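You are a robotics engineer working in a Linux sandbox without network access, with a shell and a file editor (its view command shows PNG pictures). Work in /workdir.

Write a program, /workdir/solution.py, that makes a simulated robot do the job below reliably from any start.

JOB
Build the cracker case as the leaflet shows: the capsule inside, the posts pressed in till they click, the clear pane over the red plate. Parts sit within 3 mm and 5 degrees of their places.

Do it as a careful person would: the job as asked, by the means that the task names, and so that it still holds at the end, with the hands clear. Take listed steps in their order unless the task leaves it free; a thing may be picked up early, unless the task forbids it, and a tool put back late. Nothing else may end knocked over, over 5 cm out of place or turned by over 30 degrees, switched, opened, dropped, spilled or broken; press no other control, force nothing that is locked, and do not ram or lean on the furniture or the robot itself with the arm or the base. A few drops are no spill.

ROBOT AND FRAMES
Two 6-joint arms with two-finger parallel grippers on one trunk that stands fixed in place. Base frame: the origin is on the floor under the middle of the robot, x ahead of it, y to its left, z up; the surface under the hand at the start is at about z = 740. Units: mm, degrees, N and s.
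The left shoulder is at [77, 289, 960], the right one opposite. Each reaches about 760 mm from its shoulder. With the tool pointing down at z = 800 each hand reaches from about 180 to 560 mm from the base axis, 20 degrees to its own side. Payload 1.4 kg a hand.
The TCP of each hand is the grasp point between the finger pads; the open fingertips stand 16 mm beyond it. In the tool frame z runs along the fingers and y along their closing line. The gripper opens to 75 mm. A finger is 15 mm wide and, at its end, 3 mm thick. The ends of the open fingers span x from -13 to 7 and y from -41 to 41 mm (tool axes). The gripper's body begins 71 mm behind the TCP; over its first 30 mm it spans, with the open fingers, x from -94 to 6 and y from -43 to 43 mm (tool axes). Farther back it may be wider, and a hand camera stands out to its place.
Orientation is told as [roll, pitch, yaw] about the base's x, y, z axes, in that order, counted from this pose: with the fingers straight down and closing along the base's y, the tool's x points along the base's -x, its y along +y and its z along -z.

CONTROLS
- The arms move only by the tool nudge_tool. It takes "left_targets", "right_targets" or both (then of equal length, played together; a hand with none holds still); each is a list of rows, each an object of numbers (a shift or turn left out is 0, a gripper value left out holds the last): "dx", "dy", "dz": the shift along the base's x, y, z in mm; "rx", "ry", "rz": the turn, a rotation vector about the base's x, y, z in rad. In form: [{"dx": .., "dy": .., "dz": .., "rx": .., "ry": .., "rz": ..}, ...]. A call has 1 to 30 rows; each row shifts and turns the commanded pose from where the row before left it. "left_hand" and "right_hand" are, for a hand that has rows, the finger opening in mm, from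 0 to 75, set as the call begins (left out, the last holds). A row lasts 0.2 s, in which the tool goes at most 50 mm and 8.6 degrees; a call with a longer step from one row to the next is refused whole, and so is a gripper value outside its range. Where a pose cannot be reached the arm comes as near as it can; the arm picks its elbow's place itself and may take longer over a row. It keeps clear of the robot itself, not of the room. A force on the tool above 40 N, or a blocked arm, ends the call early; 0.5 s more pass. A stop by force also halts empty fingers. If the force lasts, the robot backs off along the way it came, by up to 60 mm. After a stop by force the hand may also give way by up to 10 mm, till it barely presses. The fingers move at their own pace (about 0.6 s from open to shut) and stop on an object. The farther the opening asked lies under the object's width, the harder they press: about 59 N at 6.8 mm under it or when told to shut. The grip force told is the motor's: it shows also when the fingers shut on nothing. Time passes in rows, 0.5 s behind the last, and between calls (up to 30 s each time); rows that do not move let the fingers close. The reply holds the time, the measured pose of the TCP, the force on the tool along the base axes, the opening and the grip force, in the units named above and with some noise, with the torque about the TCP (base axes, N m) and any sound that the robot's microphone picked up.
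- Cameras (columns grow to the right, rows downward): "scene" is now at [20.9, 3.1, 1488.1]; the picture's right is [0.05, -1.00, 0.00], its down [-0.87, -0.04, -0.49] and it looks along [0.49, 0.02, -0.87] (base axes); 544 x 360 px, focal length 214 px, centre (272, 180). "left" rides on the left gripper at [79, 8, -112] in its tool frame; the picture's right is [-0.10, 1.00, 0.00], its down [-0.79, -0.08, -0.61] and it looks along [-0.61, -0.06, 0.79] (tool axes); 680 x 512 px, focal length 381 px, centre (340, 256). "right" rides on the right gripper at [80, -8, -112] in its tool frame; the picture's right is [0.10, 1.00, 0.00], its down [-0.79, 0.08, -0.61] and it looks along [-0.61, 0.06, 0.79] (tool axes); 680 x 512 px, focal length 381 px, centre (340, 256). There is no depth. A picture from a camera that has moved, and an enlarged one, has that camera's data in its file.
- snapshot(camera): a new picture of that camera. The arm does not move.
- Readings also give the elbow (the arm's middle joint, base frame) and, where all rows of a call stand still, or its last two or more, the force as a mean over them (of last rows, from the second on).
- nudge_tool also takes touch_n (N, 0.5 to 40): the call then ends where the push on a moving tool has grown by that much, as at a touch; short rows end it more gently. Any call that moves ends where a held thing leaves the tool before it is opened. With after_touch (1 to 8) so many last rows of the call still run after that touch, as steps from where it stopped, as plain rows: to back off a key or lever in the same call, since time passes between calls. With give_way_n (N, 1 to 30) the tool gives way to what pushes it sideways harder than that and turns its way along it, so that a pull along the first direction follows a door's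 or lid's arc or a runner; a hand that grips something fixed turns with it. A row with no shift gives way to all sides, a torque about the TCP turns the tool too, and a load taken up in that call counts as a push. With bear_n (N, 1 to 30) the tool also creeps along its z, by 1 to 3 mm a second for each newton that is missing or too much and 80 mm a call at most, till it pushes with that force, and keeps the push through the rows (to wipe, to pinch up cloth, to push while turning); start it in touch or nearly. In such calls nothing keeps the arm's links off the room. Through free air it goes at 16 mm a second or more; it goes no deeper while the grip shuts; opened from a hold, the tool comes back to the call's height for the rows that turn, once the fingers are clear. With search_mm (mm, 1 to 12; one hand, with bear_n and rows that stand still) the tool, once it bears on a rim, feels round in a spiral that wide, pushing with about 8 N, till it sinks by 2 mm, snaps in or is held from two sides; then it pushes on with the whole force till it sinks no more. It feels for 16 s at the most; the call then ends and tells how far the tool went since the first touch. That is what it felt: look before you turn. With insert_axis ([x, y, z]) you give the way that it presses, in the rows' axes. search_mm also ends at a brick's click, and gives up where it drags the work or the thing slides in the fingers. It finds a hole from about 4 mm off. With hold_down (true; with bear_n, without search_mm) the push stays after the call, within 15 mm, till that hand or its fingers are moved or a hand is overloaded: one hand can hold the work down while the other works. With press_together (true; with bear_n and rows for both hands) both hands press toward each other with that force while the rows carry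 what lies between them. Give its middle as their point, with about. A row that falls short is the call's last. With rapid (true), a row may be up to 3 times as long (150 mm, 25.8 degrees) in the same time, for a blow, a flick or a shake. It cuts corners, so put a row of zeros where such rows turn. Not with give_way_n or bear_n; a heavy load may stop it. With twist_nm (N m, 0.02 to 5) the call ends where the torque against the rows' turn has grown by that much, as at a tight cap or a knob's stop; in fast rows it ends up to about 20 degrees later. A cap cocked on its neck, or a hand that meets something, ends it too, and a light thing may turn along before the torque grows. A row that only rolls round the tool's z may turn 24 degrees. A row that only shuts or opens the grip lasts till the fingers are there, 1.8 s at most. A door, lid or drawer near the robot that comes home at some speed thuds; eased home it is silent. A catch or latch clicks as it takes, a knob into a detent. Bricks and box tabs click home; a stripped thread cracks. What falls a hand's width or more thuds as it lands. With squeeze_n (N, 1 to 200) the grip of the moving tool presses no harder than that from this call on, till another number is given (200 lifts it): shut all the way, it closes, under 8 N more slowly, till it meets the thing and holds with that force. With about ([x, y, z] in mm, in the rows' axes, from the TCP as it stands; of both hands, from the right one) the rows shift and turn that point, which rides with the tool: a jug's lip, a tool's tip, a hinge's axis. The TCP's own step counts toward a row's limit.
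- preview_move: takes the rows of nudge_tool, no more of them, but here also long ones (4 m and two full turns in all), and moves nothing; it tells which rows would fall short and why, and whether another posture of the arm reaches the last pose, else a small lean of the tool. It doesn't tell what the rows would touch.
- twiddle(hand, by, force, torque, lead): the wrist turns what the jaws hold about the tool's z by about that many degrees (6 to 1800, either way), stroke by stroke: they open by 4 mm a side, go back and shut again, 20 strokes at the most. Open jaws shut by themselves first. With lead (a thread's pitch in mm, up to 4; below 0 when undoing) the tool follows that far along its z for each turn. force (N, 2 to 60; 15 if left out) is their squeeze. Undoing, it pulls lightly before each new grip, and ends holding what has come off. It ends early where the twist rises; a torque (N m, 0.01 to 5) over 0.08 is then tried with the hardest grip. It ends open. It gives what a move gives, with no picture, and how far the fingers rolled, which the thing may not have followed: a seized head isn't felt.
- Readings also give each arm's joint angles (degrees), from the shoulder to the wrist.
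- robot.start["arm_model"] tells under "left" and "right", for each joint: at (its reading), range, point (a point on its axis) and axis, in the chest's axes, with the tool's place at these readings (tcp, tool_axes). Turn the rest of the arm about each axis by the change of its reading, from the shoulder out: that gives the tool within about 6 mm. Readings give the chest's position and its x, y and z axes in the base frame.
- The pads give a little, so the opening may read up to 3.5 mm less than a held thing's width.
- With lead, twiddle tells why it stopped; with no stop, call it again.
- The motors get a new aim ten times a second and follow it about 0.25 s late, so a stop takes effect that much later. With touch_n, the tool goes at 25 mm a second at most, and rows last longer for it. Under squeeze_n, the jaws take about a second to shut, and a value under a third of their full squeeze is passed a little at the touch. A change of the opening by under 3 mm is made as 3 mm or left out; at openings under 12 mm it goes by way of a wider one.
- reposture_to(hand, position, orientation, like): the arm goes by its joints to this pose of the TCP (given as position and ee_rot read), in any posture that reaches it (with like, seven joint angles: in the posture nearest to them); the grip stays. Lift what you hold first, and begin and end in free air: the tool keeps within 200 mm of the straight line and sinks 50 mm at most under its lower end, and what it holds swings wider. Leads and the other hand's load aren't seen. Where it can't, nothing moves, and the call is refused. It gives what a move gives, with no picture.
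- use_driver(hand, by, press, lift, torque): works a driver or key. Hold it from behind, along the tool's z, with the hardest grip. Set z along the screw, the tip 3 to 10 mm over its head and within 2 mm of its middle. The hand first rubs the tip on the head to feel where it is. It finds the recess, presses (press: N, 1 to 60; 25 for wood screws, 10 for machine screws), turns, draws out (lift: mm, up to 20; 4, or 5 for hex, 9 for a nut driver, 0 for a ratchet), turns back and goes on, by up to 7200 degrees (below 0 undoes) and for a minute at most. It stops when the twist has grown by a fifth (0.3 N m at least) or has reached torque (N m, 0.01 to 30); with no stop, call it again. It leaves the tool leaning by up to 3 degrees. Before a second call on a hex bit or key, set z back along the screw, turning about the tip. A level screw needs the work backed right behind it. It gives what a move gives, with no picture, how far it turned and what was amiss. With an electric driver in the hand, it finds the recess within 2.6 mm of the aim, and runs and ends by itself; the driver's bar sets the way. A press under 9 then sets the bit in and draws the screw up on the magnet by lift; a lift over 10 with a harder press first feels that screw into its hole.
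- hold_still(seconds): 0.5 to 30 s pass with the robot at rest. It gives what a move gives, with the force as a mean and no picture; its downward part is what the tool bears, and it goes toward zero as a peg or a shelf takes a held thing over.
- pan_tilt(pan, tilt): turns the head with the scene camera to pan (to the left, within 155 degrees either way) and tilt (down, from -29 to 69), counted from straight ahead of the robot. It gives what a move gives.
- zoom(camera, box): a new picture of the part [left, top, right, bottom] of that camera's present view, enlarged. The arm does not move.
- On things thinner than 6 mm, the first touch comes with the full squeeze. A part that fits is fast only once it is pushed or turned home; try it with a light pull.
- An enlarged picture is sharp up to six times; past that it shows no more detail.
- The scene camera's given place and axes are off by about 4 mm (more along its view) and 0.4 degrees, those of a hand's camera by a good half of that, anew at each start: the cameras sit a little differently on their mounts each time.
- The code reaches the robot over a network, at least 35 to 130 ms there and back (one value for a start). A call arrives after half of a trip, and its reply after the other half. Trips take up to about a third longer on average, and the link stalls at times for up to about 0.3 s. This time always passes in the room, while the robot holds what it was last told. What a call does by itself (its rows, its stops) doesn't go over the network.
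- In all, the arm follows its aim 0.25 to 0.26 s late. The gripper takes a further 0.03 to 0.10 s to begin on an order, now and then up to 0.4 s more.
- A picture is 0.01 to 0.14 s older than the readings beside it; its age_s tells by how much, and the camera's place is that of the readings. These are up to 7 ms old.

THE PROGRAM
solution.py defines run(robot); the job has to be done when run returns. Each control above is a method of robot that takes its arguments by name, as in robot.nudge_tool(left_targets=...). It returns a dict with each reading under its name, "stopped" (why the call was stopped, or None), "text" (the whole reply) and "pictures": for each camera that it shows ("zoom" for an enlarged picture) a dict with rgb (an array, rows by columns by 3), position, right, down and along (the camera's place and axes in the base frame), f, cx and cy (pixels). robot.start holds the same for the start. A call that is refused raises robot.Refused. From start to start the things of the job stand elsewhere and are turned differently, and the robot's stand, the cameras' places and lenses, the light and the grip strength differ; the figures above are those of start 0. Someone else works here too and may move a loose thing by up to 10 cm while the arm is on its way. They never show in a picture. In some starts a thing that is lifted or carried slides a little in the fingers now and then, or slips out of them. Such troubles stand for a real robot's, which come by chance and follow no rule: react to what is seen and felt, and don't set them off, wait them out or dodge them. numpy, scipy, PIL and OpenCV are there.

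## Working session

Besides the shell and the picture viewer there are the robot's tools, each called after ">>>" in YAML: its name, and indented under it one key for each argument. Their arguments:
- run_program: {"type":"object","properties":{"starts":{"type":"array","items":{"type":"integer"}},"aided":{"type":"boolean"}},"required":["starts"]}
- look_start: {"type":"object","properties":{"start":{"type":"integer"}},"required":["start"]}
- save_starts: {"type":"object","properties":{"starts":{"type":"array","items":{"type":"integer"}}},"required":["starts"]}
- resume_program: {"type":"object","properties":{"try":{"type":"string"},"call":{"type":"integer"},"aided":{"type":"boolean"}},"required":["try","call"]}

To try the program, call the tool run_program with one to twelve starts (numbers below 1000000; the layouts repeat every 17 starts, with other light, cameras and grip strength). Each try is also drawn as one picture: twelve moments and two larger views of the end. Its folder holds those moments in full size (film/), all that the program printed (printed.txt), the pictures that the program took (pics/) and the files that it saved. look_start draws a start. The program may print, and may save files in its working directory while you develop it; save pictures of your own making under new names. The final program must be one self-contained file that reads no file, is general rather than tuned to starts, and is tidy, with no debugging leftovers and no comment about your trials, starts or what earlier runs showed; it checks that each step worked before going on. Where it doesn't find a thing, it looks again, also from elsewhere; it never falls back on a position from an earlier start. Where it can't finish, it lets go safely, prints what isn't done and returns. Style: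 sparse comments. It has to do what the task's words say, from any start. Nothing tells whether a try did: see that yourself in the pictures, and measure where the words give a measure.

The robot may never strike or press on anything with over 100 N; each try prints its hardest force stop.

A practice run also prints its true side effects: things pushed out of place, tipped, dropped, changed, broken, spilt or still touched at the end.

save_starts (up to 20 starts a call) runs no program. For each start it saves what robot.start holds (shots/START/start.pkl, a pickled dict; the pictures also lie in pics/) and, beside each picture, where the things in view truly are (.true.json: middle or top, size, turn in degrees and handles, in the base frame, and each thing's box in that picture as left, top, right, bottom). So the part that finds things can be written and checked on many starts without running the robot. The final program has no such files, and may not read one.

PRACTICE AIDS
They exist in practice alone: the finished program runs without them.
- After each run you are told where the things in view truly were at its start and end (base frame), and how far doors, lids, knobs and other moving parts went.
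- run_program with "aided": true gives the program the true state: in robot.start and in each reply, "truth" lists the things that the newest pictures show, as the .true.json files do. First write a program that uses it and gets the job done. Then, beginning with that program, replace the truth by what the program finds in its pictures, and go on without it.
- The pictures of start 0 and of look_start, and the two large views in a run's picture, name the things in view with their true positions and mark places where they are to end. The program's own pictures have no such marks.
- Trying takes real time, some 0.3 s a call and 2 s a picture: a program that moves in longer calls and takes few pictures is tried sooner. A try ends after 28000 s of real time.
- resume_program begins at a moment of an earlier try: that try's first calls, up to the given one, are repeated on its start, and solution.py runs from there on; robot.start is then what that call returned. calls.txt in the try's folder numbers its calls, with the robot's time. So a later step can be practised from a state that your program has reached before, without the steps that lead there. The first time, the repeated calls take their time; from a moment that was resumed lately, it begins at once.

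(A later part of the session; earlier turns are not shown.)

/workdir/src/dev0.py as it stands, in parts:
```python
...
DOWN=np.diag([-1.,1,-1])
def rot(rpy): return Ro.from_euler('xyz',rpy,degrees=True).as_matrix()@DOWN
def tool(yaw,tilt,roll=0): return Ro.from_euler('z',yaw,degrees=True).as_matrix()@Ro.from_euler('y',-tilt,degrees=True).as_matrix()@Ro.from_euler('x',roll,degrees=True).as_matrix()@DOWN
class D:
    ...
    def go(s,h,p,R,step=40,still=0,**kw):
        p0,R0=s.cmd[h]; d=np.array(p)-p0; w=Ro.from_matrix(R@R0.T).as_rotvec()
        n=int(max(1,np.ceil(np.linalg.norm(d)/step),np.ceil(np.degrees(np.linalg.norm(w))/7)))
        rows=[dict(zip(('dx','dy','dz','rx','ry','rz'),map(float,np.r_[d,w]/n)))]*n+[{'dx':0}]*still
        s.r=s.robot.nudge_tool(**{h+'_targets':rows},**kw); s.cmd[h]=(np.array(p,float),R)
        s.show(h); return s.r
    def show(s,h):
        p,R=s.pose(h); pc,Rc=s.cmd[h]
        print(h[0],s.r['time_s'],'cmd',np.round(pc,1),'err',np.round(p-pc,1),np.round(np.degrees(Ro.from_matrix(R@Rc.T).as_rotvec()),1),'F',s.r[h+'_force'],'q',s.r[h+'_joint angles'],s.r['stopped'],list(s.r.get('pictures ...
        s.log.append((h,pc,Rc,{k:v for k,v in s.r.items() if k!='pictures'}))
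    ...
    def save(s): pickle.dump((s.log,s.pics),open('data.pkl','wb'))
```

```bash
cd /workdir/runs/003_start6; cut -c1-190 printed.txt | head -68
```

```text
/workdir/runs/003_start6
l 1.2 cmd [ 324.  330. 1000.] err [ 1.9 -3.5 -2.1] [0.2 0.1 0.5] F [-0.5, -0.1, -0.4] q [-4.9, 8.7, 0.0, 91.2, 80.2, 90.2, -4.4] None []
time_s: 1.2
left_position: [325.9, 326.5, 997.9]
left_ee_rot: [0.2, 0.1, 0.5]
left_force: [-0.5, -0.1, -0.4]
left_ft_torque: [0.01, -0.02, 0.08]
left_gripper_width: 75.1
left_gripper_force: 0.1
left_joint angles: [-4.9, 8.7, 0.0, 91.2, 80.2, 90.2, -4.4]
left_elbow: [120.1, 305.0, 1221.2]
right_position: [290.4, -426.2, 961.7]
right_ee_rot: [-0.7, 0.2, -0.3]
right_force: [0.5, 0.9, 0.2]
right_ft_torque: [0.01, -0.01, 0.01]
right_gripper_width: 75.1
right_gripper_force: 0.0
right_joint angles: [-24.4, 6.6, 0.0, 101.8, 71.5, 90.7, -24.1]
right_elbow: [105.9, -321.0, 1222.0]
left joints allow a turn about the tool's z of: [120.0, -130.0]
chest position: [-0.1, 0.1, 960.0]
chest axes: [[1.0, 0.0, 0.0], [0.0, 1.0, 0.0], [0.0, 0.0, 1.0]]
head pan, tilt: [13.3, 66.8]
r 2.9 cmd [ 330. -200. 1020.] err [-0.3  2.1 -0.6] [0.3 0.  0.4] F [-2.6, -2.2, -2.7] q [20.6, 4.5, 0.0, 90.1, 75.3, 89.8, 0.3] None []
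r 4.7 cmd [420.   0. 960.] err [-4.3 -2.5  3.8] [ 0.1  0.2 -0.4] F [-3.9, -4.1, -1.6] q [39.9, 29.6, 0.0, 71.6, 53.9, 90.0, 0.4] None []
r 5.4 cmd [420.   0. 960.] err [-4.7 -1.3  4.3] [ 0.1  0.1 -0.3] F [-1.6, -1.8, -0.3] q [40.0, 29.7, 0.0, 71.5, 53.8, 90.0, 0.4] None []
r 6.2 cmd [420.   0. 960.] err [-4.7 -1.2  4.3] [ 0.1  0.1 -0.3] F [-1.5, -1.5, 0.1] q [40.0, 29.7, 0.0, 71.5, 53.8, 90.0, 0.4] None []
r 6.9 cmd [421.   0. 960.] err [-3.7 -1.6  4. ] [ 0.1  0.1 -0.4] F [-3.4, -2.2, 0.0] q [39.8, 29.9, 0.0, 71.3, 53.8, 89.9, 0.3] None []
r 7.7 cmd [422.   0. 960.] err [-2.7  0.2  3.6] [ 0.3 -0.  -0.4] F [-3.9, -3.8, -0.6] q [39.8, 30.5, 0.0, 70.5, 53.8, 90.0, 0.3] None []
r 8.4 cmd [423.   0. 960.] err [-3.4 -0.1  3.6] [ 0.2 -0.1 -0.4] F [-1.6, -1.5, -0.3] q [39.8, 30.5, 0.0, 70.5, 53.8, 90.0, 0.2] None []
r 9.2 cmd [424.   0. 960.] err [-3.7  0.2  2.2] [ 0.1  0.1 -0.4] F [-2.3, -0.9, -0.7] q [39.8, 30.8, 0.0, 70.3, 53.8, 90.0, 0.2] None []
r 10.0 cmd [425.   0. 960.] err [-3.8 -0.   1.7] [ 0.1  0.1 -0.4] F [-4.1, -3.1, -1.4] q [39.7, 30.9, 0.0, 70.2, 53.9, 90.0, 0.0] None []
r 10.7 cmd [426.   0. 960.] err [-3.6 -0.6  1.6] [ 0.  -0.  -0.3] F [-1.8, -0.9, -1.3] q [39.5, 31.1, 0.0, 70.0, 53.9, 89.9, -0.1] None []
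r 11.5 cmd [425.   0. 960.] err [-2.8 -0.4  1.7] [ 0.1 -0.1 -0.3] F [-1.6, -1.6, -0.6] q [39.6, 31.0, 0.0, 70.1, 53.9, 90.0, -0.1] None []
r 12.2 cmd [424.   0. 960.] err [-1.5 -0.3  1.7] [ 0.1 -0.1 -0.3] F [0.3, -0.4, 0.0] q [39.6, 31.0, 0.0, 70.1, 53.8, 90.0, -0.1] None []
r 13.0 cmd [423.   0. 960.] err [-0.5 -0.3  1.7] [ 0.1 -0.1 -0.3] F [-0.4, -0.8, 0.2] q [39.6, 31.0, 0.0, 70.1, 53.8, 90.0, -0.1] None []
r 13.8 cmd [422.   0. 960.] err [-0.1  0.2  1.4] [ 0.1 -0.2 -0.2] F [1.7, 2.4, 0.9] q [39.7, 31.0, 0.0, 70.2, 53.6, 90.0, -0.1] None []
r 14.5 cmd [421.   0. 960.] err [0.9 0.1 1.3] [ 0.1 -0.1 -0.2] F [1.0, 0.7, 0.8] q [39.7, 31.0, 0.0, 70.2, 53.6, 90.0, -0.1] None []
r 15.3 cmd [420.   0. 960.] err [ 0.  -0.6 -2.1] [-0.2  0.2 -0.2] F [1.2, 1.2, -0.1] q [39.7, 30.9, 0.0, 71.0, 53.5, 90.0, -0.1] None []
r 16.0 cmd [420.   1. 960.] err [-0.3 -1.2 -2.2] [-0.2  0.2 -0.1] F [-0.9, -0.5, -0.4] q [39.8, 31.0, 0.0, 70.9, 53.5, 90.0, -0.1] None []
r 16.8 cmd [420.   2. 960.] err [-0.4 -2.3 -2. ] [-0.2  0.2 -0.1] F [-0.3, 0.1, -0.5] q [39.8, 30.9, 0.0, 70.9, 53.5, 90.0, -0.1] None []
r 17.5 cmd [420.   3. 960.] err [-0.9 -2.5 -1.8] [-0.2  0.2 -0. ] F [-0.3, -1.1, -0.9] q [39.9, 31.0, 0.0, 70.9, 53.5, 90.0, 0.0] None []
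r 18.3 cmd [420.   4. 960.] err [-0.9 -3.4 -1.7] [-0.2  0.2 -0. ] F [-1.3, 0.1, -0.2] q [39.9, 30.9, 0.0, 70.9, 53.5, 90.0, 0.0] None []
r 19.1 cmd [420.   5. 960.] err [-0.9 -2.1 -0.2] [ 0. -0. -0.] F [1.2, 0.1, -0.2] q [40.2, 30.9, 0.0, 70.6, 53.5, 90.0, 0.1] None []
r 19.8 cmd [420.   6. 960.] err [-1.  -3.  -0.2] [0.1 0.1 0. ] F [-0.8, -1.1, 0.0] q [40.2, 31.0, 0.0, 70.6, 53.5, 90.0, 0.1] None []
r 20.6 cmd [420.   5. 960.] err [-0.9 -2.  -0.3] [0.1 0.1 0. ] F [-1.1, -1.9, -0.7] q [40.2, 31.0, 0.0, 70.5, 53.5, 90.0, 0.1] None []
r 21.3 cmd [420.   4. 960.] err [-0.6 -1.4 -0.2] [0.1 0.1 0. ] F [-0.2, -1.4, 0.6] q [40.1, 31.0, 0.0, 70.6, 53.4, 90.0, 0.1] None []
r 22.1 cmd [420.   3. 960.] err [-0.7 -0.3 -0.2] [0.1 0.1 0. ] F [-0.6, 0.0, -1.2] q [40.1, 31.0, 0.0, 70.6, 53.5, 90.0, 0.1] None []
r 22.8 cmd [420.   2. 960.] err [-0.6  0.2  0. ] [ 0.1  0.1 -0.1] F [1.3, 1.1, 0.1] q [40.0, 30.9, 0.0, 70.6, 53.4, 90.0, 0.1] None []
r 23.6 cmd [420.   1. 960.] err [-1.  -0.4 -1.9] [-0.1  0.2 -0.1] F [2.5, 0.6, 1.0] q [39.9, 30.9, 0.0, 71.0, 53.3, 90.0, 0.1] None []
r 24.3 cmd [420.   0. 960.] err [-1.5 -0.4 -4.9] [-0.3  0.4 -0.2] F [2.5, 2.7, 0.8] q [39.9, 30.9, 0.0, 71.6, 53.0, 90.0, 0.0] None []
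r 25.1 cmd [420.   0. 961.] err [-1.4 -0.5 -5.9] [-0.3  0.4 -0.2] F [0.1, 1.6, 0.4] q [39.9, 30.9, 0.0, 71.6, 53.1, 90.0, 0.0] None []
r 25.9 cmd [420.   0. 962.] err [-1.4 -0.6 -6.8] [-0.3  0.5 -0.2] F [0.0, -0.3, -1.3] q [39.9, 30.9, 0.0, 71.5, 53.1, 90.0, 0.0] None []
r 26.6 cmd [420.   0. 963.] err [-1.1 -0.2 -5.2] [-0.3  0.4 -0.2] F [-3.2, -2.4, -1.7] q [39.8, 31.0, 0.0, 70.9, 53.6, 90.0, 0.0] None []
r 27.4 cmd [420.   0. 964.] err [-0.8  0.1 -5.2] [-0.2  0.4 -0.2] F [-1.3, 0.1, -1.9] q [39.8, 30.9, 0.0, 70.8, 53.6, 90.0, 0.0] None []
r 28.1 cmd [420.   0. 965.] err [-1.1  0.1 -6.1] [-0.2  0.4 -0.2] F [-0.6, 0.3, -0.7] q [39.9, 30.9, 0.0, 70.8, 53.7, 90.0, 0.0] None []
r 28.9 cmd [420.   0. 966.] err [-1.  -0.1 -6.5] [-0.2  0.4 -0.2] F [-0.6, -0.6, -0.2] q [39.9, 30.9, 0.0, 70.6, 53.9, 90.0, 0.0] None []
r 29.6 cmd [420.   0. 965.] err [-0.6  0.3 -4.5] [-0.1  0.3 -0.2] F [-1.4, -0.6, -0.9] q [39.9, 31.0, 0.0, 70.3, 54.0, 90.0, 0.0] None []
r 30.4 cmd [420.   0. 964.] err [-0.8  0.6 -3.4] [-0.1  0.2 -0.1] F [-0.2, -0.8, -1.7] q [39.9, 30.9, 0.0, 70.4, 53.9, 90.0, 0.1] None []
r 31.2 cmd [420.   0. 963.] err [-0.8  0.7 -2.2] [-0.1  0.2 -0.1] F [3.2, 2.0, 1.3] q [39.9, 30.9, 0.0, 70.4, 53.9, 90.0, 0.1] None []
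r 31.9 cmd [420.   0. 962.] err [-0.8  0.4 -2.8] [-0.1  0.3 -0.1] F [2.0, 1.9, 1.7] q [39.9, 30.9, 0.0, 70.8, 53.7, 90.0, 0.1] None []
r 32.7 cmd [420.   0. 961.] err [-1.2  0.9 -2. ] [-0.2  0.2 -0.1] F [-0.8, -1.4, -1.4] q [40.0, 30.9, 0.0, 70.7, 53.7, 90.0, 0.1] None []
r 33.4 cmd [420.   0. 960.] err [-0.7  1.1 -1.1] [ 0.   0.1 -0.1] F [2.1, 0.8, 0.7] q [39.9, 30.9, 0.0, 70.9, 53.3, 90.0, 0.1] None []
r 34.2 cmd [420.   0. 960.] err [-0.9  0.5 -3.6] [-0.6  0.2 -0.2] F [2.2, 1.7, 0.5] q [39.9, 30.8, 0.0, 71.5, 52.9, 89.9, 0.1] None []
r 34.9 cmd [420.   0. 960.] err [-0.6  1.3 -4.8] [-0.6  0.4 -0. ] F [1.2, 1.2, 1.4] q [39.8, 30.8, 0.0, 71.8, 52.5, 89.5, 0.1] None []
r 35.7 cmd [420.   0. 960.] err [-0.1  0.6 -4.6] [-0.9  0.7 -0.2] F [2.4, 2.7, 0.8] q [39.5, 30.8, 0.0, 71.8, 52.5, 89.0, 0.1] None []
r 36.4 cmd [420.   0. 960.] err [-1.   0.4 -6.2] [-1.   0.5 -0.1] F [3.0, 2.1, 0.3] q [39.5, 30.2, 0.0, 73.1, 51.3, 88.9, 0.1] None []
r 37.3 cmd [420.   0. 960.] err [-1.5  0.1 -6.2] [-0.5  0.5 -0.1] F [2.6, 1.5, -0.2] q [39.5, 30.2, 0.0, 73.1, 51.5, 88.9, 0.1] None []
```

```bash
cd /workdir; cat > mont.py <<'E'
import sys,cv2,numpy as np
def mont(files,out,cols=2,scale=1.0):
    ims=[cv2.imread(f) if isinstance(f,str) else f for f in files]
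    H=max(i.shape[0] for i in ims);W=max(i.shape[1] for i in ims)
    ims=[cv2.copyMakeBorder(i,0,H-i.shape[0],0,W-i.shape[1],0) for i in ims]
    while len(ims)%cols: ims.append(ims[0]*0)
    m=np.vstack([np.hstack(ims[i:i+cols]) for i in range(0,len(ims),cols)])
    if scale!=1: m=cv2.resize(m,None,fx=scale,fy=scale,interpolation=cv2.INTER_AREA if scale<1 else cv2.INTER_CUBIC)
    cv2.imwrite(out,m)
if __name__=='__main__': mont(sys.argv[3:],'/workdir/pics/a.png',int(sys.argv[1]),float(sys.argv[2]))
E
python3 mont.py 2 1 runs/003_start6/v_{r0,r1,s0,s1}.png
```

```text
(no output)
```

View /workdir/pics/a.png

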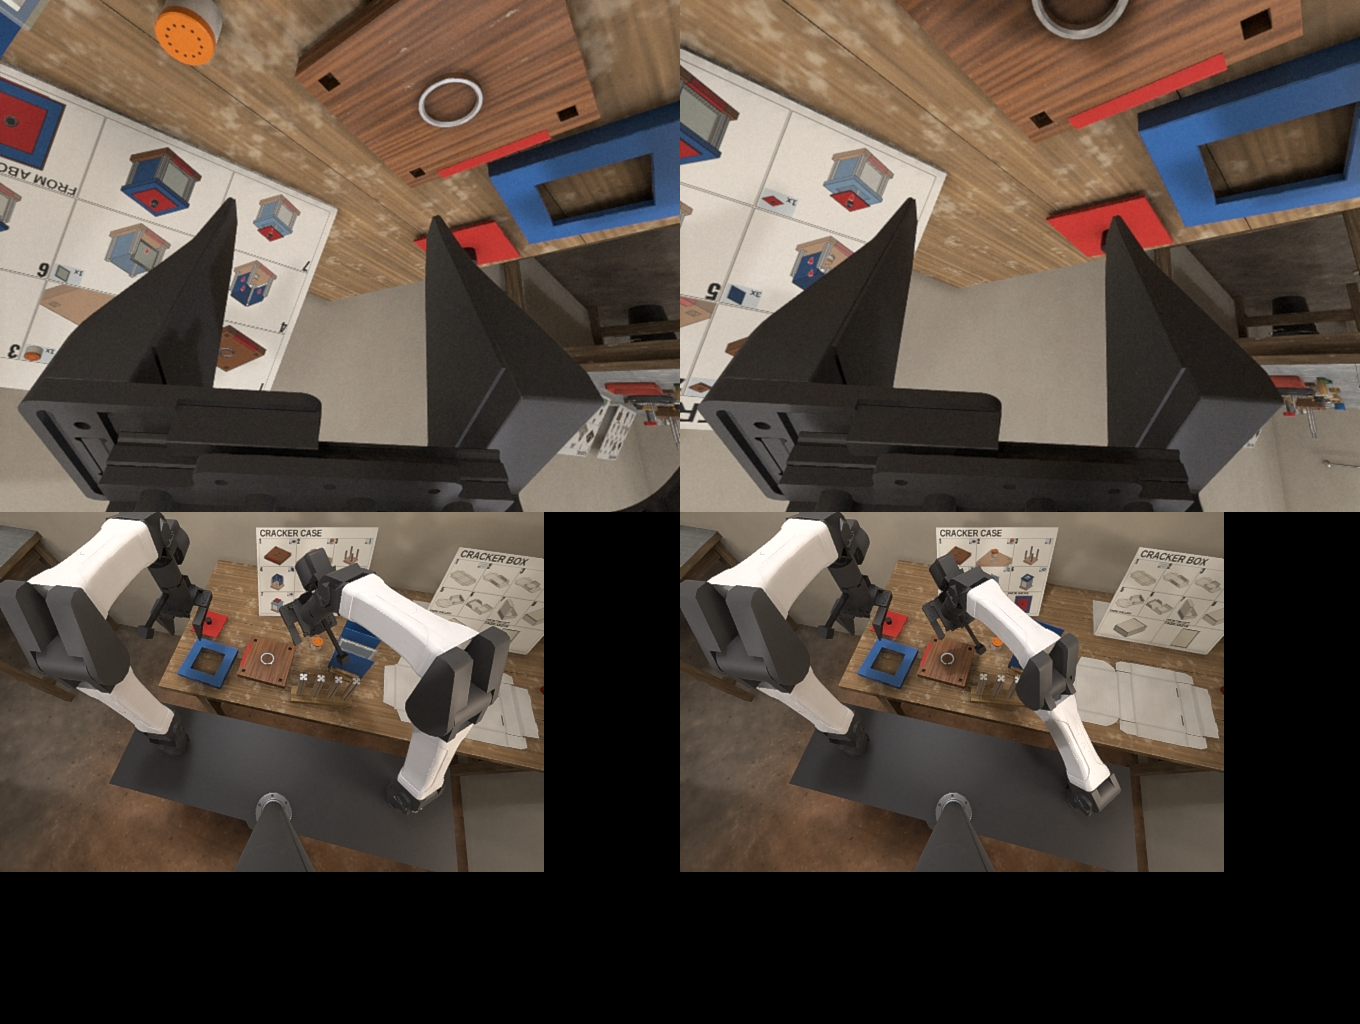

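```bash
cd /workdir; cat > src/kin.py <<'E'
def wrap(a, period=360.0):
    return (a + period / 2) % period - period / 2
def fk(hand, q):
    s = 1 if hand == 'left' else -1
    q1, q2, _, q4, q5, q6, q7 = q
    A = Ro.from_euler('z', -s * q1, degrees=True).as_matrix()
    Y = lambda a: A @ Ro.from_euler('y', a, degrees=True).as_matrix()
    p2 = np.array([60, 300 * s, 960.]) + 20 * A[:, 0]
    p4 = p2 + 264 * Y(q2)[:, 2]
    p5 = p4 + Y(q2 + q4 - 90) @ [245, 0, 60]
    B = Y(q2 + q4 + q5 - 180)
    w = p5 - 74 * B[:, 2]
    R = B @ Ro.from_euler('XZ', [s * (q6 - 90), s * q7], degrees=True).as_matrix() @ DOWN
    return w + R @ [44, 0, 166.3], R
def ik(hand, p, R):
    s = 1 if hand == 'left' else -1
    w = p - R @ [44, 0, 166.3] - [60, 300 * s, 960.]
    az = np.degrees(np.arctan2(w[1], w[0]))
    A = Ro.from_euler('z', az, degrees=True).as_matrix()
    P, ro, sp = Ro.from_matrix(A.T @ R @ DOWN).as_euler('YXZ', degrees=True)
    r = np.hypot(w[0], w[1]) - 20 + 74 * np.sin(np.radians(P)); z = w[2] + 74 * np.cos(np.radians(P))
    L = np.hypot(245, 60); d = np.hypot(r, z)
    bend = np.degrees(np.arccos(np.clip((d * d - 264 ** 2 - L * L) / (2 * 264 * L), -1, 1)))
    q2 = np.degrees(np.arctan2(r, z) - np.arctan2(L * np.sin(np.radians(bend)), 264 + L * np.cos(np.radians(bend))))
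    q4 = bend + np.degrees(np.arctan2(60, 245))
    return np.array([-s * az, q2, 0, q4, P + 180 - q2 - q4, 90 + s * ro, s * sp])
E
cat src/dev0.py src/kin.py > t.py; cat >> t.py <<'E'
log,_=pickle.load(open('runs/003_start6/data.pkl','rb'))
for h,pc,Rc,r in log[:3]+log[-3:]:
    q=r[h+'_joint angles']; p,R=fk(h,q)
    print(q,np.round(ik(h,np.array(r[h+'_position']),rot(r[h+'_ee_rot'])),1),np.round(p-r[h+'_position'],1), np.round(ik(h,pc,Rc)-q,2))
E
python3 t.py
cat src/dev0.py src/kin.py > solution.py; cat >> solution.py <<'E'
def run(robot):
    d=D(robot)
    d.go('left',[324,330,1000],tool(0,0))
    d.go('right',[330,-200,1020],tool(20,10))
    d.go('right',[420,0,1000],tool(40,25))
    R=tool(55,25); p=np.array([420,60,960.])
    d.go('right',p,R)
    def via(qs,h='right'):
        rows=[]
        for q in qs:
            p1,R1=fk(h,q); p0,R0=d.cmd[h]
            rows.append(dict(zip(('dx','dy','dz','rx','ry','rz'),map(float,np.r_[p1-p0,Ro.from_matrix(R1@R0.T).as_rotvec()]))))
            d.cmd[h]=(p1,R1)
        d.r=robot.nudge_tool(**{h+'_targets':rows}); d.show(h)
    sg=np.array([1,1,0,1,-1,1,1.])
    for amp,n in ((2.5,1),(2.5,5),(1.5,3)):
        print('amp',amp,n)
        for i in range(6):
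            q=ik('right',p+[0.3*i,0,0],R)
            via([q-amp*sg]*2+[q-amp*sg*(1-(k+1)/n) for k in range(n)]+[q])
    print('dither')
    for i in range(6):
        q=ik('right',p+[0.3*i,0,0],R)
        via([q+sg*a*(-1)**k for k,a in enumerate(np.linspace(1.6,0.1,16))]+[q])
    d.go('right',[330,-100,1000],tool(30,0))
    d.save()
E
```

```text
[-4.9, 8.7, 0.0, 91.2, 80.2, 90.2, -4.4] [-4.8  8.7  0.  91.2 80.2 90.2 -4.3] [ 0.1  0.3 -0.2] [-0.66 -0.44  0.   -0.03  0.37 -0.2  -1.16]
[20.6, 4.5, 0.0, 90.1, 75.3, 89.8, 0.3] [20.5  4.5  0.  90.1 75.4 89.7  0.2] [ 0.1  0.2 -0.3] [-0.29 -0.01  0.   -0.2   0.32  0.25  0.  ]
[39.9, 29.6, 0.0, 71.6, 53.9, 90.0, 0.4] [39.9 29.6  0.  71.7 53.8 90.   0.3] [-0.2  0.1  0.5] [-0.11  1.12  0.   -0.71 -0.52 -0.09 -0.59]
[39.8, 31.1, 0.0, 71.4, 53.2, 89.7, -1.0] [39.7 31.1  0.  71.4 53.2 89.7 -1. ] [-0.3  0.1  0.1] [-0.04 -0.38  0.   -0.51  0.19 -0.01  0.33]
[39.8, 31.1, 0.0, 71.4, 53.2, 89.6, -0.8] [39.8 31.   0.  71.5 53.1 89.6 -0.8] [-0.3  0.2 -0.3] [-0.01 -0.38  0.   -0.51  0.18  0.31  0.61]
[46.4, 64.1, 0.0, 26.2, 65.7, 90.5, 1.3] [46.4 64.3  0.  25.8 65.9 90.5  1.3] [-0.4 -0.2 -0.5] [ 0.11  2.56  0.   -5.63  2.08  0.14  0.07]
```

>>> run_program:
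  starts: [6]

```text
start 6: the program ran to its end; ended at 63 s after 29 calls; force stops 0; side effects: none; picture: runs/004_start6/film.png
truly, at the start (base frame, mm): case plinth middle [435.0, 135.0, 755.0], turned 177.0 degrees; blue pane middle [580.0, -180.0, 814.0], turned -101.0 degrees; blue pane middle [448.0, -154.0, 814.0], turned -101.0 degrees; blue pane middle [536.0, -171.0, 814.0], turned -101.0 degrees; clear pane middle [492.0, -163.0, 814.0], turned -101.0 degrees; drying capsule middle [553.0, -37.0, 756.0], turned -91.0 degrees; top frame middle [382.0, 351.0, 750.0], turned -97.0 degrees; case lid middle [560.0, 411.0, 758.0], turned 174.0 degrees; slotted post middle [325.0, -7.0, 820.0], turned -82.0 degrees; slotted post middle [332.0, -58.0, 820.0], turned -82.0 degrees; slotted post middle [339.0, -110.0, 820.0], turned -82.0 degrees; slotted post middle [346.0, -161.0, 820.0], turned -82.0 degrees; white cracker box left lid wing middle [335.0, -417.0, 741.0], turned to 0.0 degrees (shut 90.0, open 0.0); white cracker box left back ear middle [325.0, -521.0, 741.0], turned to 0.0 degrees (shut 90.0, open 0.0); white cracker box lid middle [445.0, -420.0, 741.0], turned to 0.0 degrees (shut 90.0, open 0.0); white cracker box back wall middle [445.0, -521.0, 741.0], turned to -0.0 degrees (shut 90.0, open 0.0)
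truly, at the end (base frame, mm): case plinth middle [435.0, 135.0, 755.0], turned 177.0 degrees; blue pane middle [580.0, -180.0, 814.0], turned -101.0 degrees; blue pane middle [448.0, -154.0, 814.0], turned -101.0 degrees; blue pane middle [536.0, -171.0, 814.0], turned -101.0 degrees; clear pane middle [492.0, -163.0, 814.0], turned -101.0 degrees; drying capsule middle [553.0, -37.0, 756.0], turned -91.0 degrees; top frame middle [382.0, 351.0, 750.0], turned -97.0 degrees; case lid middle [560.0, 411.0, 758.0], turned 174.0 degrees; slotted post middle [325.0, -7.0, 820.0], turned -82.0 degrees; slotted post middle [332.0, -58.0, 820.0], turned -82.0 degrees; slotted post middle [339.0, -110.0, 820.0], turned -82.0 degrees; slotted post middle [346.0, -161.0, 820.0], turned -82.0 degrees; post holder middle [335.0, -84.0, 751.0], turned -82.0 degrees; pane holder middle [514.0, -167.0, 757.0], turned -101.0 degrees; white cracker box lid flap middle [445.0, -324.0, 741.0], turned to 0.0 degrees (shut 90.0, open 0.0); white cracker box left lid wing middle [335.0, -417.0, 741.0], turned to 0.0 degrees (shut 90.0, open 0.0)
truly, parts that move: white cracker box left lid wing turns from 90 (shut) to 0 (open) degrees: 0 at the start, 0 to 0 on the way, 0 at the end; white cracker box left back ear turns from 90 (shut) to 0 (open) degrees: 0 at the start, 0 to 0 on the way, 0 at the end; white cracker box lid turns from 90 (shut) to 0 (open) degrees: 0 at the start, 0 to 0 on the way, 0 at the end; white cracker box back wall turns from 90 (shut) to 0 (open) degrees: -0 at the start, -0 to -0 on the way, -0 at the end; white cracker box lid flap turns from 90 (shut) to 0 (open) degrees: 0 at the start, 0 to 0 on the way, 0 at the end
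1.1 -1.   8.6] [ 1.  -0.6  0.1] F [0.0, -0.7, 0.5] q [44.1, 42.1, 0.0, 50.6, 61.7, 85.0, -10.0] None []
r 20.5 cmd [420.6  60.  960. ] err [ 1.1 -1.4  4.7] [ 0.8 -0.4  0.2] F [0.8, 0.1, 1.1] q [44.0, 42.0, 0.0, 51.7, 60.8, 85.0, -10.1] None []
r 22.7 cmd [420.9  60.  960. ] err [1.6 0.1 8.1] [ 0.9 -0.7  0.2] F [0.9, -0.3, 0.9] q [44.1, 42.3, 0.0, 50.5, 61.5, 85.2, -10.0] None []
r 24.8 cmd [421.2  60.  960. ] err [ 1.3 -0.8  5. ] [ 0.5 -0.2  0.1] F [-0.5, -0.5, -0.2] q [44.0, 43.0, 0.0, 49.9, 62.1, 85.1, -10.1] None []
r 27.0 cmd [421.5  60.  960. ] err [-0.1 -1.2  5.4] [ 0.6 -0.4  0.1] F [-1.7, -1.7, -0.6] q [44.1, 42.4, 0.0, 50.7, 61.6, 85.3, -9.9] None []
amp 1.5 3
r 28.7 cmd [420.  60. 960.] err [ 1.  -0.8  6.1] [ 0.7 -0.4  0. ] F [0.8, 0.1, 1.5] q [44.1, 42.2, 0.0, 51.0, 61.4, 85.2, -9.8] None []
r 30.5 cmd [420.3  60.  960. ] err [ 1.1 -1.6  5.9] [ 0.6 -0.3  0.1] F [0.0, 0.2, 0.4] q [44.0, 42.2, 0.0, 50.9, 61.6, 85.1, -10.0] None []
r 32.2 cmd [420.6  60.  960. ] err [ 1.8 -1.2  5.2] [ 0.8 -0.6  0.3] F [-0.5, 0.2, 1.6] q [44.0, 42.1, 0.0, 51.4, 60.9, 85.1, -10.1] None []
r 34.0 cmd [420.9  60.  960. ] err [ 1.  -1.9  5. ] [ 0.8 -0.3  0.4] F [1.1, 0.6, 1.6] q [43.9, 42.2, 0.0, 51.3, 61.1, 84.9, -10.2] None []
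r 35.8 cmd [421.2  60.  960. ] err [ 0.4 -1.1  2.6] [ 0.4 -0.2  0.1] F [-2.5, -3.0, -0.5] q [44.1, 42.6, 0.0, 51.1, 61.4, 85.2, -10.0] None []
r 37.5 cmd [421.5  60.  960. ] err [ 1.4 -2.1  3.1] [ 0.6 -0.3  0.2] F [3.2, 2.4, 1.4] q [43.9, 42.4, 0.0, 51.3, 61.0, 85.1, -10.2] None []
dither
r 41.5 cmd [420.  60. 960.] err [ 1.1 -1.5 -0.7] [ 0.1  0.1 -0.2] F [-4.4, -3.5, -2.7] q [44.1, 42.8, 0.0, 51.2, 61.3, 85.4, -9.7] None []
r 45.4 cmd [420.3  60.  960. ] err [ 0.8 -1.2  0.6] [ 0.2 -0.1 -0.1] F [-0.6, -0.1, -0.2] q [44.2, 42.7, 0.0, 51.3, 61.2, 85.5, -9.8] None []
r 49.4 cmd [420.6  60.  960. ] err [ 1.4 -1.5 -1.5] [-0.1 -0.  -0.1] F [0.2, -0.4, 0.4] q [44.1, 43.1, 0.0, 50.9, 61.4, 85.6, -9.8] None []
r 53.3 cmd [420.9  60.  960. ] err [ 1.4 -0.6 -3.5] [-0.1 -0.1 -0. ] F [0.5, 0.3, 0.5] q [44.2, 43.2, 0.0, 51.3, 60.9, 85.5, -9.8] None []
r 57.3 cmd [421.2  60.  960. ] err [ 0.6 -1.  -5.9] [-0.2  0.2 -0.2] F [1.7, 0.9, 0.0] q [44.2, 43.3, 0.0, 51.6, 60.8, 85.6, -9.7] None []
r 61.2 cmd [421.5  60.  960. ] err [ 0.6 -1.3 -5.5] [-0.2  0.2 -0.3] F [1.2, 0.6, 0.2] q [44.1, 43.2, 0.0, 51.6, 60.8, 85.6, -9.6] None []
r 63.1 cmd [ 330. -100. 1000.] err [ 2.   3.4 -3.2] [ 0.1 -0.   0.3] F [1.9, 1.8, 0.4] q [36.0, 25.6, 0.0, 69.3, 85.1, 89.9, 5.7] None []
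```

```bash
cd /workdir; cat src/dev0.py src/kin.py > t.py; cat >> t.py <<'E'
np.set_printoptions(suppress=True,linewidth=200)
log,_=pickle.load(open('runs/004_start6/data.pkl','rb'))
for h,pc,Rc,r in log[3:]:
    q=r[h+'_joint angles']
    print(np.round(q-ik(h,pc,Rc),2)[[0,1,3,4,5,6]], np.round(r[h+'_position']-pc,1))
E
python3 t.py
```

```text
[-0.27 -1.05  1.19  0.28  0.27  0.35] [-1.6 -5.5  2.8]
[-0.47 -0.95  0.79 -0.32 -0.23 -0.55] [ 1.6 -3.7  4. ]
[-0.44 -1.53  0.12 -0.17 -0.52 -0.42] [ 1.6 -1.8 12.3]
[-0.12 -0.91 -0.64  0.37 -0.41  0.1 ] [ 0.3 -0.  10.6]
[-0.09 -2.28  2.29 -1.29  0.   -0.18] [-0.9 -2.2  8.7]
[-0.47 -1.16  0.02 -0.05 -0.29 -0.35] [ 2.5 -2.2 10.4]
[-0.04 -0.84 -0.44  0.09 -0.08 -0.03] [0.7 0.9 9.7]
[-0.27 -0.85  0.09 -0.02 -0.43 -0.35] [ 0.8 -1.3  6.7]
[-0.24 -0.93 -0.18  0.13 -0.52 -0.32] [ 1.1 -1.   8.6]
[-0.32 -1.11  1.06 -0.83 -0.51 -0.4 ] [ 1.1 -1.4  4.7]
[-0.19 -0.88 -0.01 -0.19 -0.3  -0.28] [1.6 0.1 8.1]
[-0.27 -0.26 -0.48  0.35 -0.39 -0.35] [ 1.3 -0.8  5. ]
[-0.14 -0.94  0.46 -0.21 -0.18 -0.13] [-0.1 -1.2  5.4]
[-0.27 -0.75  0.09 -0.12 -0.33 -0.15] [ 1.  -0.8  6.1]
[-0.34 -0.83  0.12  0.03 -0.42 -0.32] [ 1.1 -1.6  5.9]
[-0.32 -1.01  0.76 -0.73 -0.41 -0.4 ] [ 1.8 -1.2  5.2]
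[-0.39 -0.98  0.79 -0.59 -0.6  -0.48] [ 1.  -1.9  5. ]
[-0.17 -0.66  0.72 -0.35 -0.29 -0.25] [ 0.4 -1.1  2.6]
[-0.34 -0.94  1.06 -0.81 -0.38 -0.43] [ 1.4 -2.1  3.1]
[-0.27 -0.15  0.29 -0.22 -0.13 -0.05] [ 1.1 -1.5 -0.7]
[-0.14 -0.33  0.52 -0.37 -0.02 -0.12] [ 0.8 -1.2  0.6]
[-0.22 -0.01  0.26 -0.23  0.09 -0.1 ] [ 1.4 -1.5 -1.5]
[-0.09  0.02  0.79 -0.79  0.   -0.08] [ 1.4 -0.6 -3.5]
[-0.07  0.04  1.22 -0.95  0.11  0.05] [ 0.6 -1.  -5.9]
[-0.14 -0.14  1.36 -1.01  0.12  0.17] [ 0.6 -1.3 -5.5]
[ 0.23  0.78 -0.36 -0.42 -0.1  -0.07] [ 2.   3.4 -3.2]
```

```bash
cd /workdir; cat >> src/dev0.py <<'E'
    def via(s,qs,h='right',**kw):
        rows=[]
        for q in qs:
            p1,R1=fk(h,q); p0,R0=s.cmd[h]
            rows.append(dict(zip(('dx','dy','dz','rx','ry','rz'),map(float,np.r_[p1-p0,Ro.from_matrix(R1@R0.T).as_rotvec()]))))
            s.cmd[h]=(p1,R1)
        s.r=s.robot.nudge_tool(**{h+'_targets':rows},**kw); s.show(h)
    def note(s,t): s.log.append(t)
E
sed -i "s/^        print(h\[0\],s.r/        if 0: print(h[0],s.r/" src/dev0.py
cat src/dev0.py src/kin.py > solution.py; cat >> solution.py <<'E'
def run(robot):
    d=D(robot)
    d.go('left',[324,330,1000],tool(0,0))
    d.go('right',[330,-200,1020],tool(20,10))
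    R=tool(40,30); p=np.array([400,-20,1000.])
    d.go('right',p,R)
    q=ik('right',p,R)
    sg=np.array([1,1,0,-1,1,1,1.])
    for amp,n,st in ((3,1,0),(3,1,4),(3,4,0),(3,16,0)):
        d.note(f'amp {amp} n {n} still {st}')
        for i in range(8):
            d.via([q-amp*sg]*3+[q-amp*sg*(1-(k+1)/n) for k in range(n)]+[q]*st)
    d.note('hold')
    for i in range(3):
        d.r=robot.hold_still(seconds=3); d.show('right')
    d.note('zero rows')
    for i in range(5): d.via([q]*10)
    for j in (0,1,3,4):
        d.note(f'ramp joint {j}')
        for i in list(range(1,16))+list(range(14,-1,-1)):
            qq=q.copy(); qq[j]+=0.15*i; d.via([qq])
    d.save()
E
cat src/dev0.py src/kin.py > t.py; cat >> t.py <<'E'
import sys
np.set_printoptions(suppress=True,linewidth=200)
log,_=pickle.load(open(sys.argv[1]+'/data.pkl','rb'))
for l in log[3:]:
    if isinstance(l,str): print(l); continue
    h,pc,Rc,r=l
    q=ik(h,np.array(r[h+'_position']),rot(r[h+'_ee_rot'])); q=np.array(r[h+'_joint angles'])
    print(' '.join('%5.2f'%v for v in (q-ik(h,pc,Rc))[[0,1,3,4,5,6]]),'|', ' '.join('%4.1f'%v for v in r[h+'_position']-pc),'|',*r[h+'_force'])
E
```

```text
(no output)
```

>>> run_program:
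  starts: [6]

```text
start 6: the program ran to its end; ended at 198 s after 163 calls; force stops 0; side effects: none; picture: runs/005_start6/film.png
truly, at the start (base frame, mm): case plinth middle [435.0, 135.0, 755.0], turned 177.0 degrees; blue pane middle [580.0, -180.0, 814.0], turned -101.0 degrees; blue pane middle [448.0, -154.0, 814.0], turned -101.0 degrees; blue pane middle [536.0, -171.0, 814.0], turned -101.0 degrees; clear pane middle [492.0, -163.0, 814.0], turned -101.0 degrees; drying capsule middle [553.0, -37.0, 756.0], turned -91.0 degrees; top frame middle [382.0, 351.0, 750.0], turned -97.0 degrees; case lid middle [560.0, 411.0, 758.0], turned 174.0 degrees; slotted post middle [325.0, -7.0, 820.0], turned -82.0 degrees; slotted post middle [332.0, -58.0, 820.0], turned -82.0 degrees; slotted post middle [339.0, -110.0, 820.0], turned -82.0 degrees; slotted post middle [346.0, -161.0, 820.0], turned -82.0 degrees; white cracker box left lid wing middle [335.0, -417.0, 741.0], turned to 0.0 degrees (shut 90.0, open 0.0); white cracker box left back ear middle [325.0, -521.0, 741.0], turned to 0.0 degrees (shut 90.0, open 0.0); white cracker box lid middle [445.0, -420.0, 741.0], turned to 0.0 degrees (shut 90.0, open 0.0); white cracker box back wall middle [445.0, -521.0, 741.0], turned to -0.0 degrees (shut 90.0, open 0.0)
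truly, at the end (base frame, mm): case plinth middle [435.0, 135.0, 755.0], turned 177.0 degrees; blue pane middle [580.0, -180.0, 814.0], turned -101.0 degrees; blue pane middle [448.0, -154.0, 814.0], turned -101.0 degrees; blue pane middle [536.0, -171.0, 814.0], turned -101.0 degrees; clear pane middle [492.0, -163.0, 814.0], turned -101.0 degrees; drying capsule middle [553.0, -37.0, 756.0], turned -91.0 degrees; top frame middle [382.0, 351.0, 750.0], turned -97.0 degrees; case lid middle [560.0, 411.0, 758.0], turned 174.0 degrees; slotted post middle [325.0, -7.0, 820.0], turned -82.0 degrees; slotted post middle [332.0, -58.0, 820.0], turned -82.0 degrees; slotted post middle [339.0, -110.0, 820.0], turned -82.0 degrees; slotted post middle [346.0, -161.0, 820.0], turned -82.0 degrees; post holder middle [335.0, -84.0, 751.0], turned -82.0 degrees; pane holder middle [514.0, -167.0, 757.0], turned -101.0 degrees; white cracker box lid flap middle [445.0, -324.0, 741.0], turned to 0.0 degrees (shut 90.0, open 0.0); leaflet middle [790.0, 38.0, 873.0], turned -77.0 degrees
truly, parts that move: white cracker box left lid wing turns from 90 (shut) to 0 (open) degrees: 0 at the start, 0 to 0 on the way, 0 at the end; white cracker box left back ear turns from 90 (shut) to 0 (open) degrees: 0 at the start, 0 to 0 on the way, 0 at the end; white cracker box lid turns from 90 (shut) to 0 (open) degrees: 0 at the start, 0 to 0 on the way, 0 at the end; white cracker box back wall turns from 90 (shut) to 0 (open) degrees: -0 at the start, -0 to -0 on the way, -0 at the end; white cracker box lid flap turns from 90 (shut) to 0 (open) degrees: 0 at the start, 0 to 0 on the way, 0 at the end
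```

```bash
cd /workdir; python3 t.py runs/005_start6 | awk '/ramp joint 0/{s=1} /ramp joint 1/{s=0} /ramp joint 4/{s=1} !s'
```

```text
amp 3 n 1 still 0
 0.09 -1.15  1.23 -0.89 -0.01 -0.09 | -1.8 -0.8  2.5 | -3.3 -2.6 -1.4
 0.09 -1.45  1.73 -0.89  0.09  0.01 | -3.2 -2.3  1.7 | 0.0 -1.0 -0.4
-0.31 -1.25  1.23 -0.69 -0.31 -0.29 | -1.4 -3.1  2.7 | -2.5 -2.4 -0.9
-0.31 -0.85  0.83 -0.59 -0.21 -0.19 | -0.0 -2.4  2.5 | 0.8 -0.3 0.2
-0.11 -1.25  1.33 -0.59 -0.21 -0.49 | -2.2 -2.1  2.3 | -1.9 -1.8 -1.4
-0.01 -0.85  0.83 -0.69 -0.11 -0.09 | -0.7 -0.6  2.2 | -1.6 -1.8 -0.8
-0.31 -0.65  0.73 -0.79 -0.11 -0.29 |  1.2 -1.7  2.2 | 0.2 -1.1 -0.2
-0.41 -0.35 -0.07 -0.09 -0.11 -0.39 |  1.9 -2.0  3.3 | -0.6 0.5 -0.2
amp 3 n 1 still 4
-0.21 -0.85  0.73 -0.59 -0.31 -0.19 | -0.3 -1.3  2.4 | -1.7 -2.1 -1.2
-0.01 -0.55  0.53 -0.49 -0.01 -0.19 | -0.1 -0.6  1.3 | -2.1 -1.4 -0.3
-0.41 -0.35  0.13 -0.39 -0.41 -0.59 |  2.1 -1.1  2.1 | -2.3 -2.0 -1.4
-0.41 -0.65  0.53 -0.69 -0.51 -0.59 |  1.7 -1.9  2.3 | -2.1 -2.0 -0.6
-0.31 -0.65  0.83 -0.79 -0.31 -0.59 |  0.9 -2.1  1.2 | -1.8 -1.2 -1.3
-0.11 -0.65  0.53 -0.29 -0.11 -0.39 | -0.0 -1.6  2.2 | -1.8 -2.0 -1.1
-0.21 -0.95  0.63 -0.29 -0.41 -0.19 | -0.8 -1.7  3.6 | -2.0 -2.3 -1.3
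-0.31 -1.05  1.13 -0.79 -0.21 -0.39 | -0.3 -2.6  2.2 | -1.2 -1.6 -0.8
amp 3 n 4 still 0
-0.11 -0.75  0.83 -0.39 -0.31 -0.39 | -1.0 -1.4  0.8 | -2.4 -1.8 -1.3
-0.31 -0.85  0.83 -0.79 -0.41 -0.39 |  0.4 -1.4  2.3 | -1.4 -1.3 0.2
-0.21 -0.75  0.73 -0.69 -0.41 -0.39 | -0.2 -0.9  1.6 | -1.7 -2.7 -1.3
-0.21 -0.55  0.73 -0.69 -0.11 -0.49 |  0.9 -1.3  0.8 | -1.3 -2.2 -2.0
-0.21 -0.55  0.53 -0.29 -0.31 -0.39 | -0.3 -1.4  1.3 | -3.2 -1.8 -1.3
-0.31 -0.65  0.43 -0.39 -0.41 -0.49 |  0.7 -1.4  2.7 | -1.3 -1.7 -0.7
-0.11 -0.65  0.63 -0.59 -0.21 -0.39 |  0.1 -0.5  2.2 | -0.5 -1.3 -1.3
-0.21 -0.55  0.43 -0.39 -0.41 -0.49 |  0.1 -1.3  1.8 | -1.6 -2.2 -1.8
amp 3 n 16 still 0
-0.21 -0.55  0.63 -0.59 -0.31 -0.19 |  0.4 -0.8  1.3 | 0.2 0.0 1.0
-0.21 -0.75  0.93 -0.79 -0.31 -0.39 | -0.3 -1.3  1.1 | -1.2 0.0 -0.4
-0.31 -0.65  0.83 -0.59 -0.51 -0.39 | -0.1 -1.7  0.7 | -1.8 -2.3 -3.2
-0.01 -0.65  1.03 -0.79 -0.31  0.01 | -1.3 -0.1  0.0 | -3.4 -4.1 -2.9
-0.01 -0.55  1.03 -0.79 -0.31  0.01 | -1.2 -0.1 -0.5 | -3.5 -3.0 -2.1
 0.19 -0.65  1.33 -1.19 -0.01  0.11 | -1.2  1.0 -1.5 | -1.6 -3.0 -1.5
 0.09 -0.55  1.23 -1.19 -0.31  0.01 | -1.1  1.3 -1.4 | -3.8 -3.5 -2.2
 0.29 -0.65  1.53 -1.39 -0.01  0.11 | -2.1  1.4 -2.2 | 0.3 -0.6 0.6
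hold
 0.29 -0.65  1.43 -1.39 -0.01  0.11 | -2.1  1.5 -2.2 | -2.0 -0.9 -1.4
 0.29 -0.55  1.43 -1.39 -0.01  0.11 | -2.1  1.6 -2.2 | -0.6 -1.4 -0.6
 0.29 -0.55  1.43 -1.39 -0.01  0.11 | -2.1  1.8 -2.2 | -2.0 -0.9 0.2
zero rows
 0.39 -0.55  1.43 -1.39 -0.01  0.11 | -2.1  1.9 -2.1 | -1.6 -0.4 -0.1
 0.39 -0.55  1.43 -1.39 -0.01  0.11 | -2.1  1.9 -2.1 | 0.0 -1.6 0.1
 0.39 -0.55  1.43 -1.39 -0.01  0.11 | -1.9  2.1 -2.3 | -1.3 -0.8 -0.3
 0.39 -0.55  1.33 -1.39 -0.01  0.21 | -1.9  2.2 -2.3 | -0.7 -1.8 -0.3
 0.39 -0.55  1.33 -1.29 -0.01  0.21 | -1.9  2.3 -2.3 | -0.4 -1.3 -0.4
ramp joint 1
 0.49 -0.40  1.23 -1.29  0.19  0.31 | -2.2  2.8 -2.9 | 0.2 1.6 1.0
 0.59 -0.35  1.13 -0.79  0.29  0.31 | -3.6  2.3 -2.5 | -2.4 -1.2 -0.7
 0.59 -0.50  1.13 -0.79  0.29  0.31 | -3.4  2.2 -1.8 | -1.9 -1.4 0.1
 0.59 -0.65  1.13 -0.79  0.29  0.31 | -3.5  2.0 -0.7 | -1.1 -0.5 -0.4
 0.59 -0.70  1.13 -0.89  0.29  0.31 | -3.5  2.6 -0.2 | -0.5 0.7 -0.4
 0.59 -0.35  1.03 -0.89  0.29  0.31 | -3.0  2.8 -2.3 | -1.3 -1.2 -1.7
 0.59 -0.50  1.03 -0.89  0.29  0.31 | -3.0  2.8 -1.2 | -1.8 -1.9 -1.1
 0.49 -0.55  1.03 -0.89  0.09  0.31 | -3.0  2.3 -0.8 | -1.8 -1.8 -0.6
 0.69 -0.20  0.73 -0.79  0.29  0.31 | -2.9  4.0 -1.8 | -3.9 -3.5 -1.8
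 0.69 -0.35  0.73 -0.79  0.29  0.31 | -2.7  3.5 -0.6 | -1.0 -1.3 -1.4
 0.59 -0.50  0.73 -0.99  0.29  0.31 | -2.3  3.4  0.5 | -0.7 -0.1 0.7
 0.59 -0.25  0.73 -0.59  0.19  0.31 | -2.7  2.7 -1.7 | -1.3 -1.6 -0.5
 0.49 -0.40  0.73 -0.59  0.19  0.31 | -2.7  2.6 -0.6 | 0.0 -0.7 0.3
 0.59 -0.55  0.73 -0.59  0.19  0.31 | -2.8  2.6  0.3 | -0.7 -0.8 0.1
 0.49 -0.70  0.73 -0.69  0.19  0.31 | -2.5  2.6  1.5 | -0.4 0.7 0.8
 0.49 -0.55  0.73 -0.69  0.19  0.31 | -2.4  2.6  0.3 | -0.4 0.3 1.8
 0.69 -0.40  0.73 -0.69  0.29  0.31 | -3.1  3.4 -0.6 | -1.4 -1.8 0.6
 0.49 -0.15  0.73 -0.69  0.19  0.31 | -2.3  2.7 -1.7 | -2.8 -2.6 -1.5
 0.59 -0.10  0.73 -0.89  0.19  0.31 | -2.2  3.4 -2.5 | -0.3 0.5 1.7
 0.49  0.05  0.73 -0.89  0.19  0.31 | -1.9  3.2 -3.6 | 0.0 -0.2 -0.1
 0.49  0.20  0.73 -0.89  0.19  0.31 | -1.7  3.1 -4.7 | 0.2 0.6 0.8
 0.49  0.35  0.73 -0.79  0.19  0.31 | -1.8  2.9 -5.7 | -1.0 -0.5 -0.8
 0.59  0.50  0.73 -0.79  0.29  0.31 | -2.1  3.5 -6.7 | 1.7 0.6 -0.4
 0.59  0.65  0.73 -0.79  0.29  0.31 | -1.8  3.2 -7.8 | -0.5 -0.9 -0.9
 0.59  0.80  0.73 -0.69  0.29  0.31 | -2.0  3.1 -8.8 | -0.5 0.1 -1.2
 0.59  0.55  0.93 -1.09  0.19  0.31 | -1.4  3.9 -8.3 | 2.0 1.3 0.4
 0.49  0.70  0.93 -1.09  0.19  0.31 | -1.2  3.6 -8.9 | 0.0 0.2 -0.7
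 0.59  0.85  0.73 -0.79  0.19  0.31 | -2.1  3.7 -9.5 | 2.0 1.8 -0.1
 0.59  1.00  0.73 -0.79  0.19  0.31 | -1.9  3.6 -10.7 | 0.1 0.2 -0.6
 0.59  0.65  0.93 -0.99  0.19  0.31 | -1.8  3.8 -8.8 | -0.9 -0.9 -1.6
ramp joint 3
 0.59  0.55  0.88 -1.09  0.19  0.31 | -1.6  3.8 -7.8 | 2.4 1.4 0.8
 0.69  0.55  1.23 -1.29  0.29  0.31 | -2.1  3.9 -8.8 | 0.7 0.3 -0.1
 0.49  0.45  1.08 -1.39  0.19  0.31 | -1.1  3.6 -8.1 | 2.9 1.8 2.1
 0.49  0.55  0.83 -0.89  0.19  0.31 | -1.5  2.8 -7.4 | 0.0 0.0 0.6
 0.49  0.55  0.68 -0.89  0.19  0.31 | -1.3  3.4 -6.6 | 0.3 0.4 0.2
 0.49  0.55  0.73 -1.09  0.19  0.31 | -0.5  3.4 -6.7 | 0.8 0.3 0.8
 0.49  0.45  0.58 -0.79  0.19  0.31 | -1.0  3.0 -6.0 | 0.6 1.4 0.9
 0.49  0.55  0.43 -0.79  0.19  0.31 | -0.6  3.3 -5.3 | 1.0 0.7 0.4
 0.49  0.55  0.38 -0.79  0.29  0.31 | -0.4  3.7 -4.8 | 1.3 1.3 0.7
 0.49  0.45  0.93 -0.99  0.29  0.31 | -1.6  3.1 -7.4 | 2.1 1.9 1.0
 0.49  0.55  0.68 -0.79  0.29  0.31 | -1.8  2.5 -7.0 | -1.0 -0.2 -0.9
 0.49  0.45  0.63 -0.79  0.19  0.31 | -1.4  2.9 -6.0 | 2.1 1.9 0.8
 0.49  0.45  0.58 -0.89  0.29  0.31 | -0.8  3.3 -5.8 | 1.5 0.7 -0.1
 0.49  0.45  0.43 -0.89  0.29  0.31 | -0.4  3.7 -5.0 | 1.5 0.5 1.7
 0.39  0.45  0.68 -0.99  0.29  0.31 | -0.7  3.2 -6.4 | 1.1 1.3 1.0
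 0.39  0.45  0.83 -0.99  0.29  0.31 | -1.1  2.8 -7.2 | 0.8 1.6 0.3
 0.39  0.55  0.98 -0.89  0.29  0.31 | -1.6  2.2 -8.1 | -0.6 -0.7 -1.2
 0.39  0.55  0.93 -0.69  0.29  0.31 | -1.9  1.7 -7.9 | -0.3 -1.1 -1.9
 0.39  0.45  1.08 -0.69  0.19  0.31 | -2.4  1.4 -8.8 | 0.3 0.3 -0.7
 0.49  0.45  1.23 -0.79  0.29  0.31 | -3.0  1.4 -9.4 | -0.3 0.5 -0.1
 0.49  0.45  1.18 -0.79  0.19  0.31 | -2.8  1.7 -9.2 | -0.8 -1.0 -0.5
 0.49  0.55  0.63 -0.69  0.19  0.31 | -1.5  2.7 -6.4 | -0.9 -0.5 -1.8
 0.49  0.55  0.48 -0.49  0.19  0.31 | -1.7  2.5 -5.9 | -1.3 -1.6 -1.4
 0.49  0.55  0.63 -0.49  0.29  0.31 | -2.0  2.1 -6.7 | -1.3 -0.5 -0.5
 0.39  0.55  0.78 -0.49  0.09  0.31 | -2.4  1.8 -7.5 | -0.6 -0.5 -1.6
 0.49  0.45  0.83 -0.79  0.19  0.31 | -2.0  2.6 -7.4 | 1.0 0.9 1.1
 0.49  0.45  0.98 -0.79  0.09  0.31 | -2.4  2.2 -8.4 | 0.9 0.9 0.1
 0.49  0.45  1.13 -0.69  0.19  0.31 | -3.0  2.2 -9.2 | -0.8 -0.5 -0.6
 0.49  0.45  0.88 -0.69  0.19  0.31 | -2.6  2.6 -7.9 | -0.6 -0.9 -0.9
 0.49  0.45  1.03 -1.09  0.09  0.31 | -1.4  3.3 -7.6 | 1.2 0.8 -0.5
```

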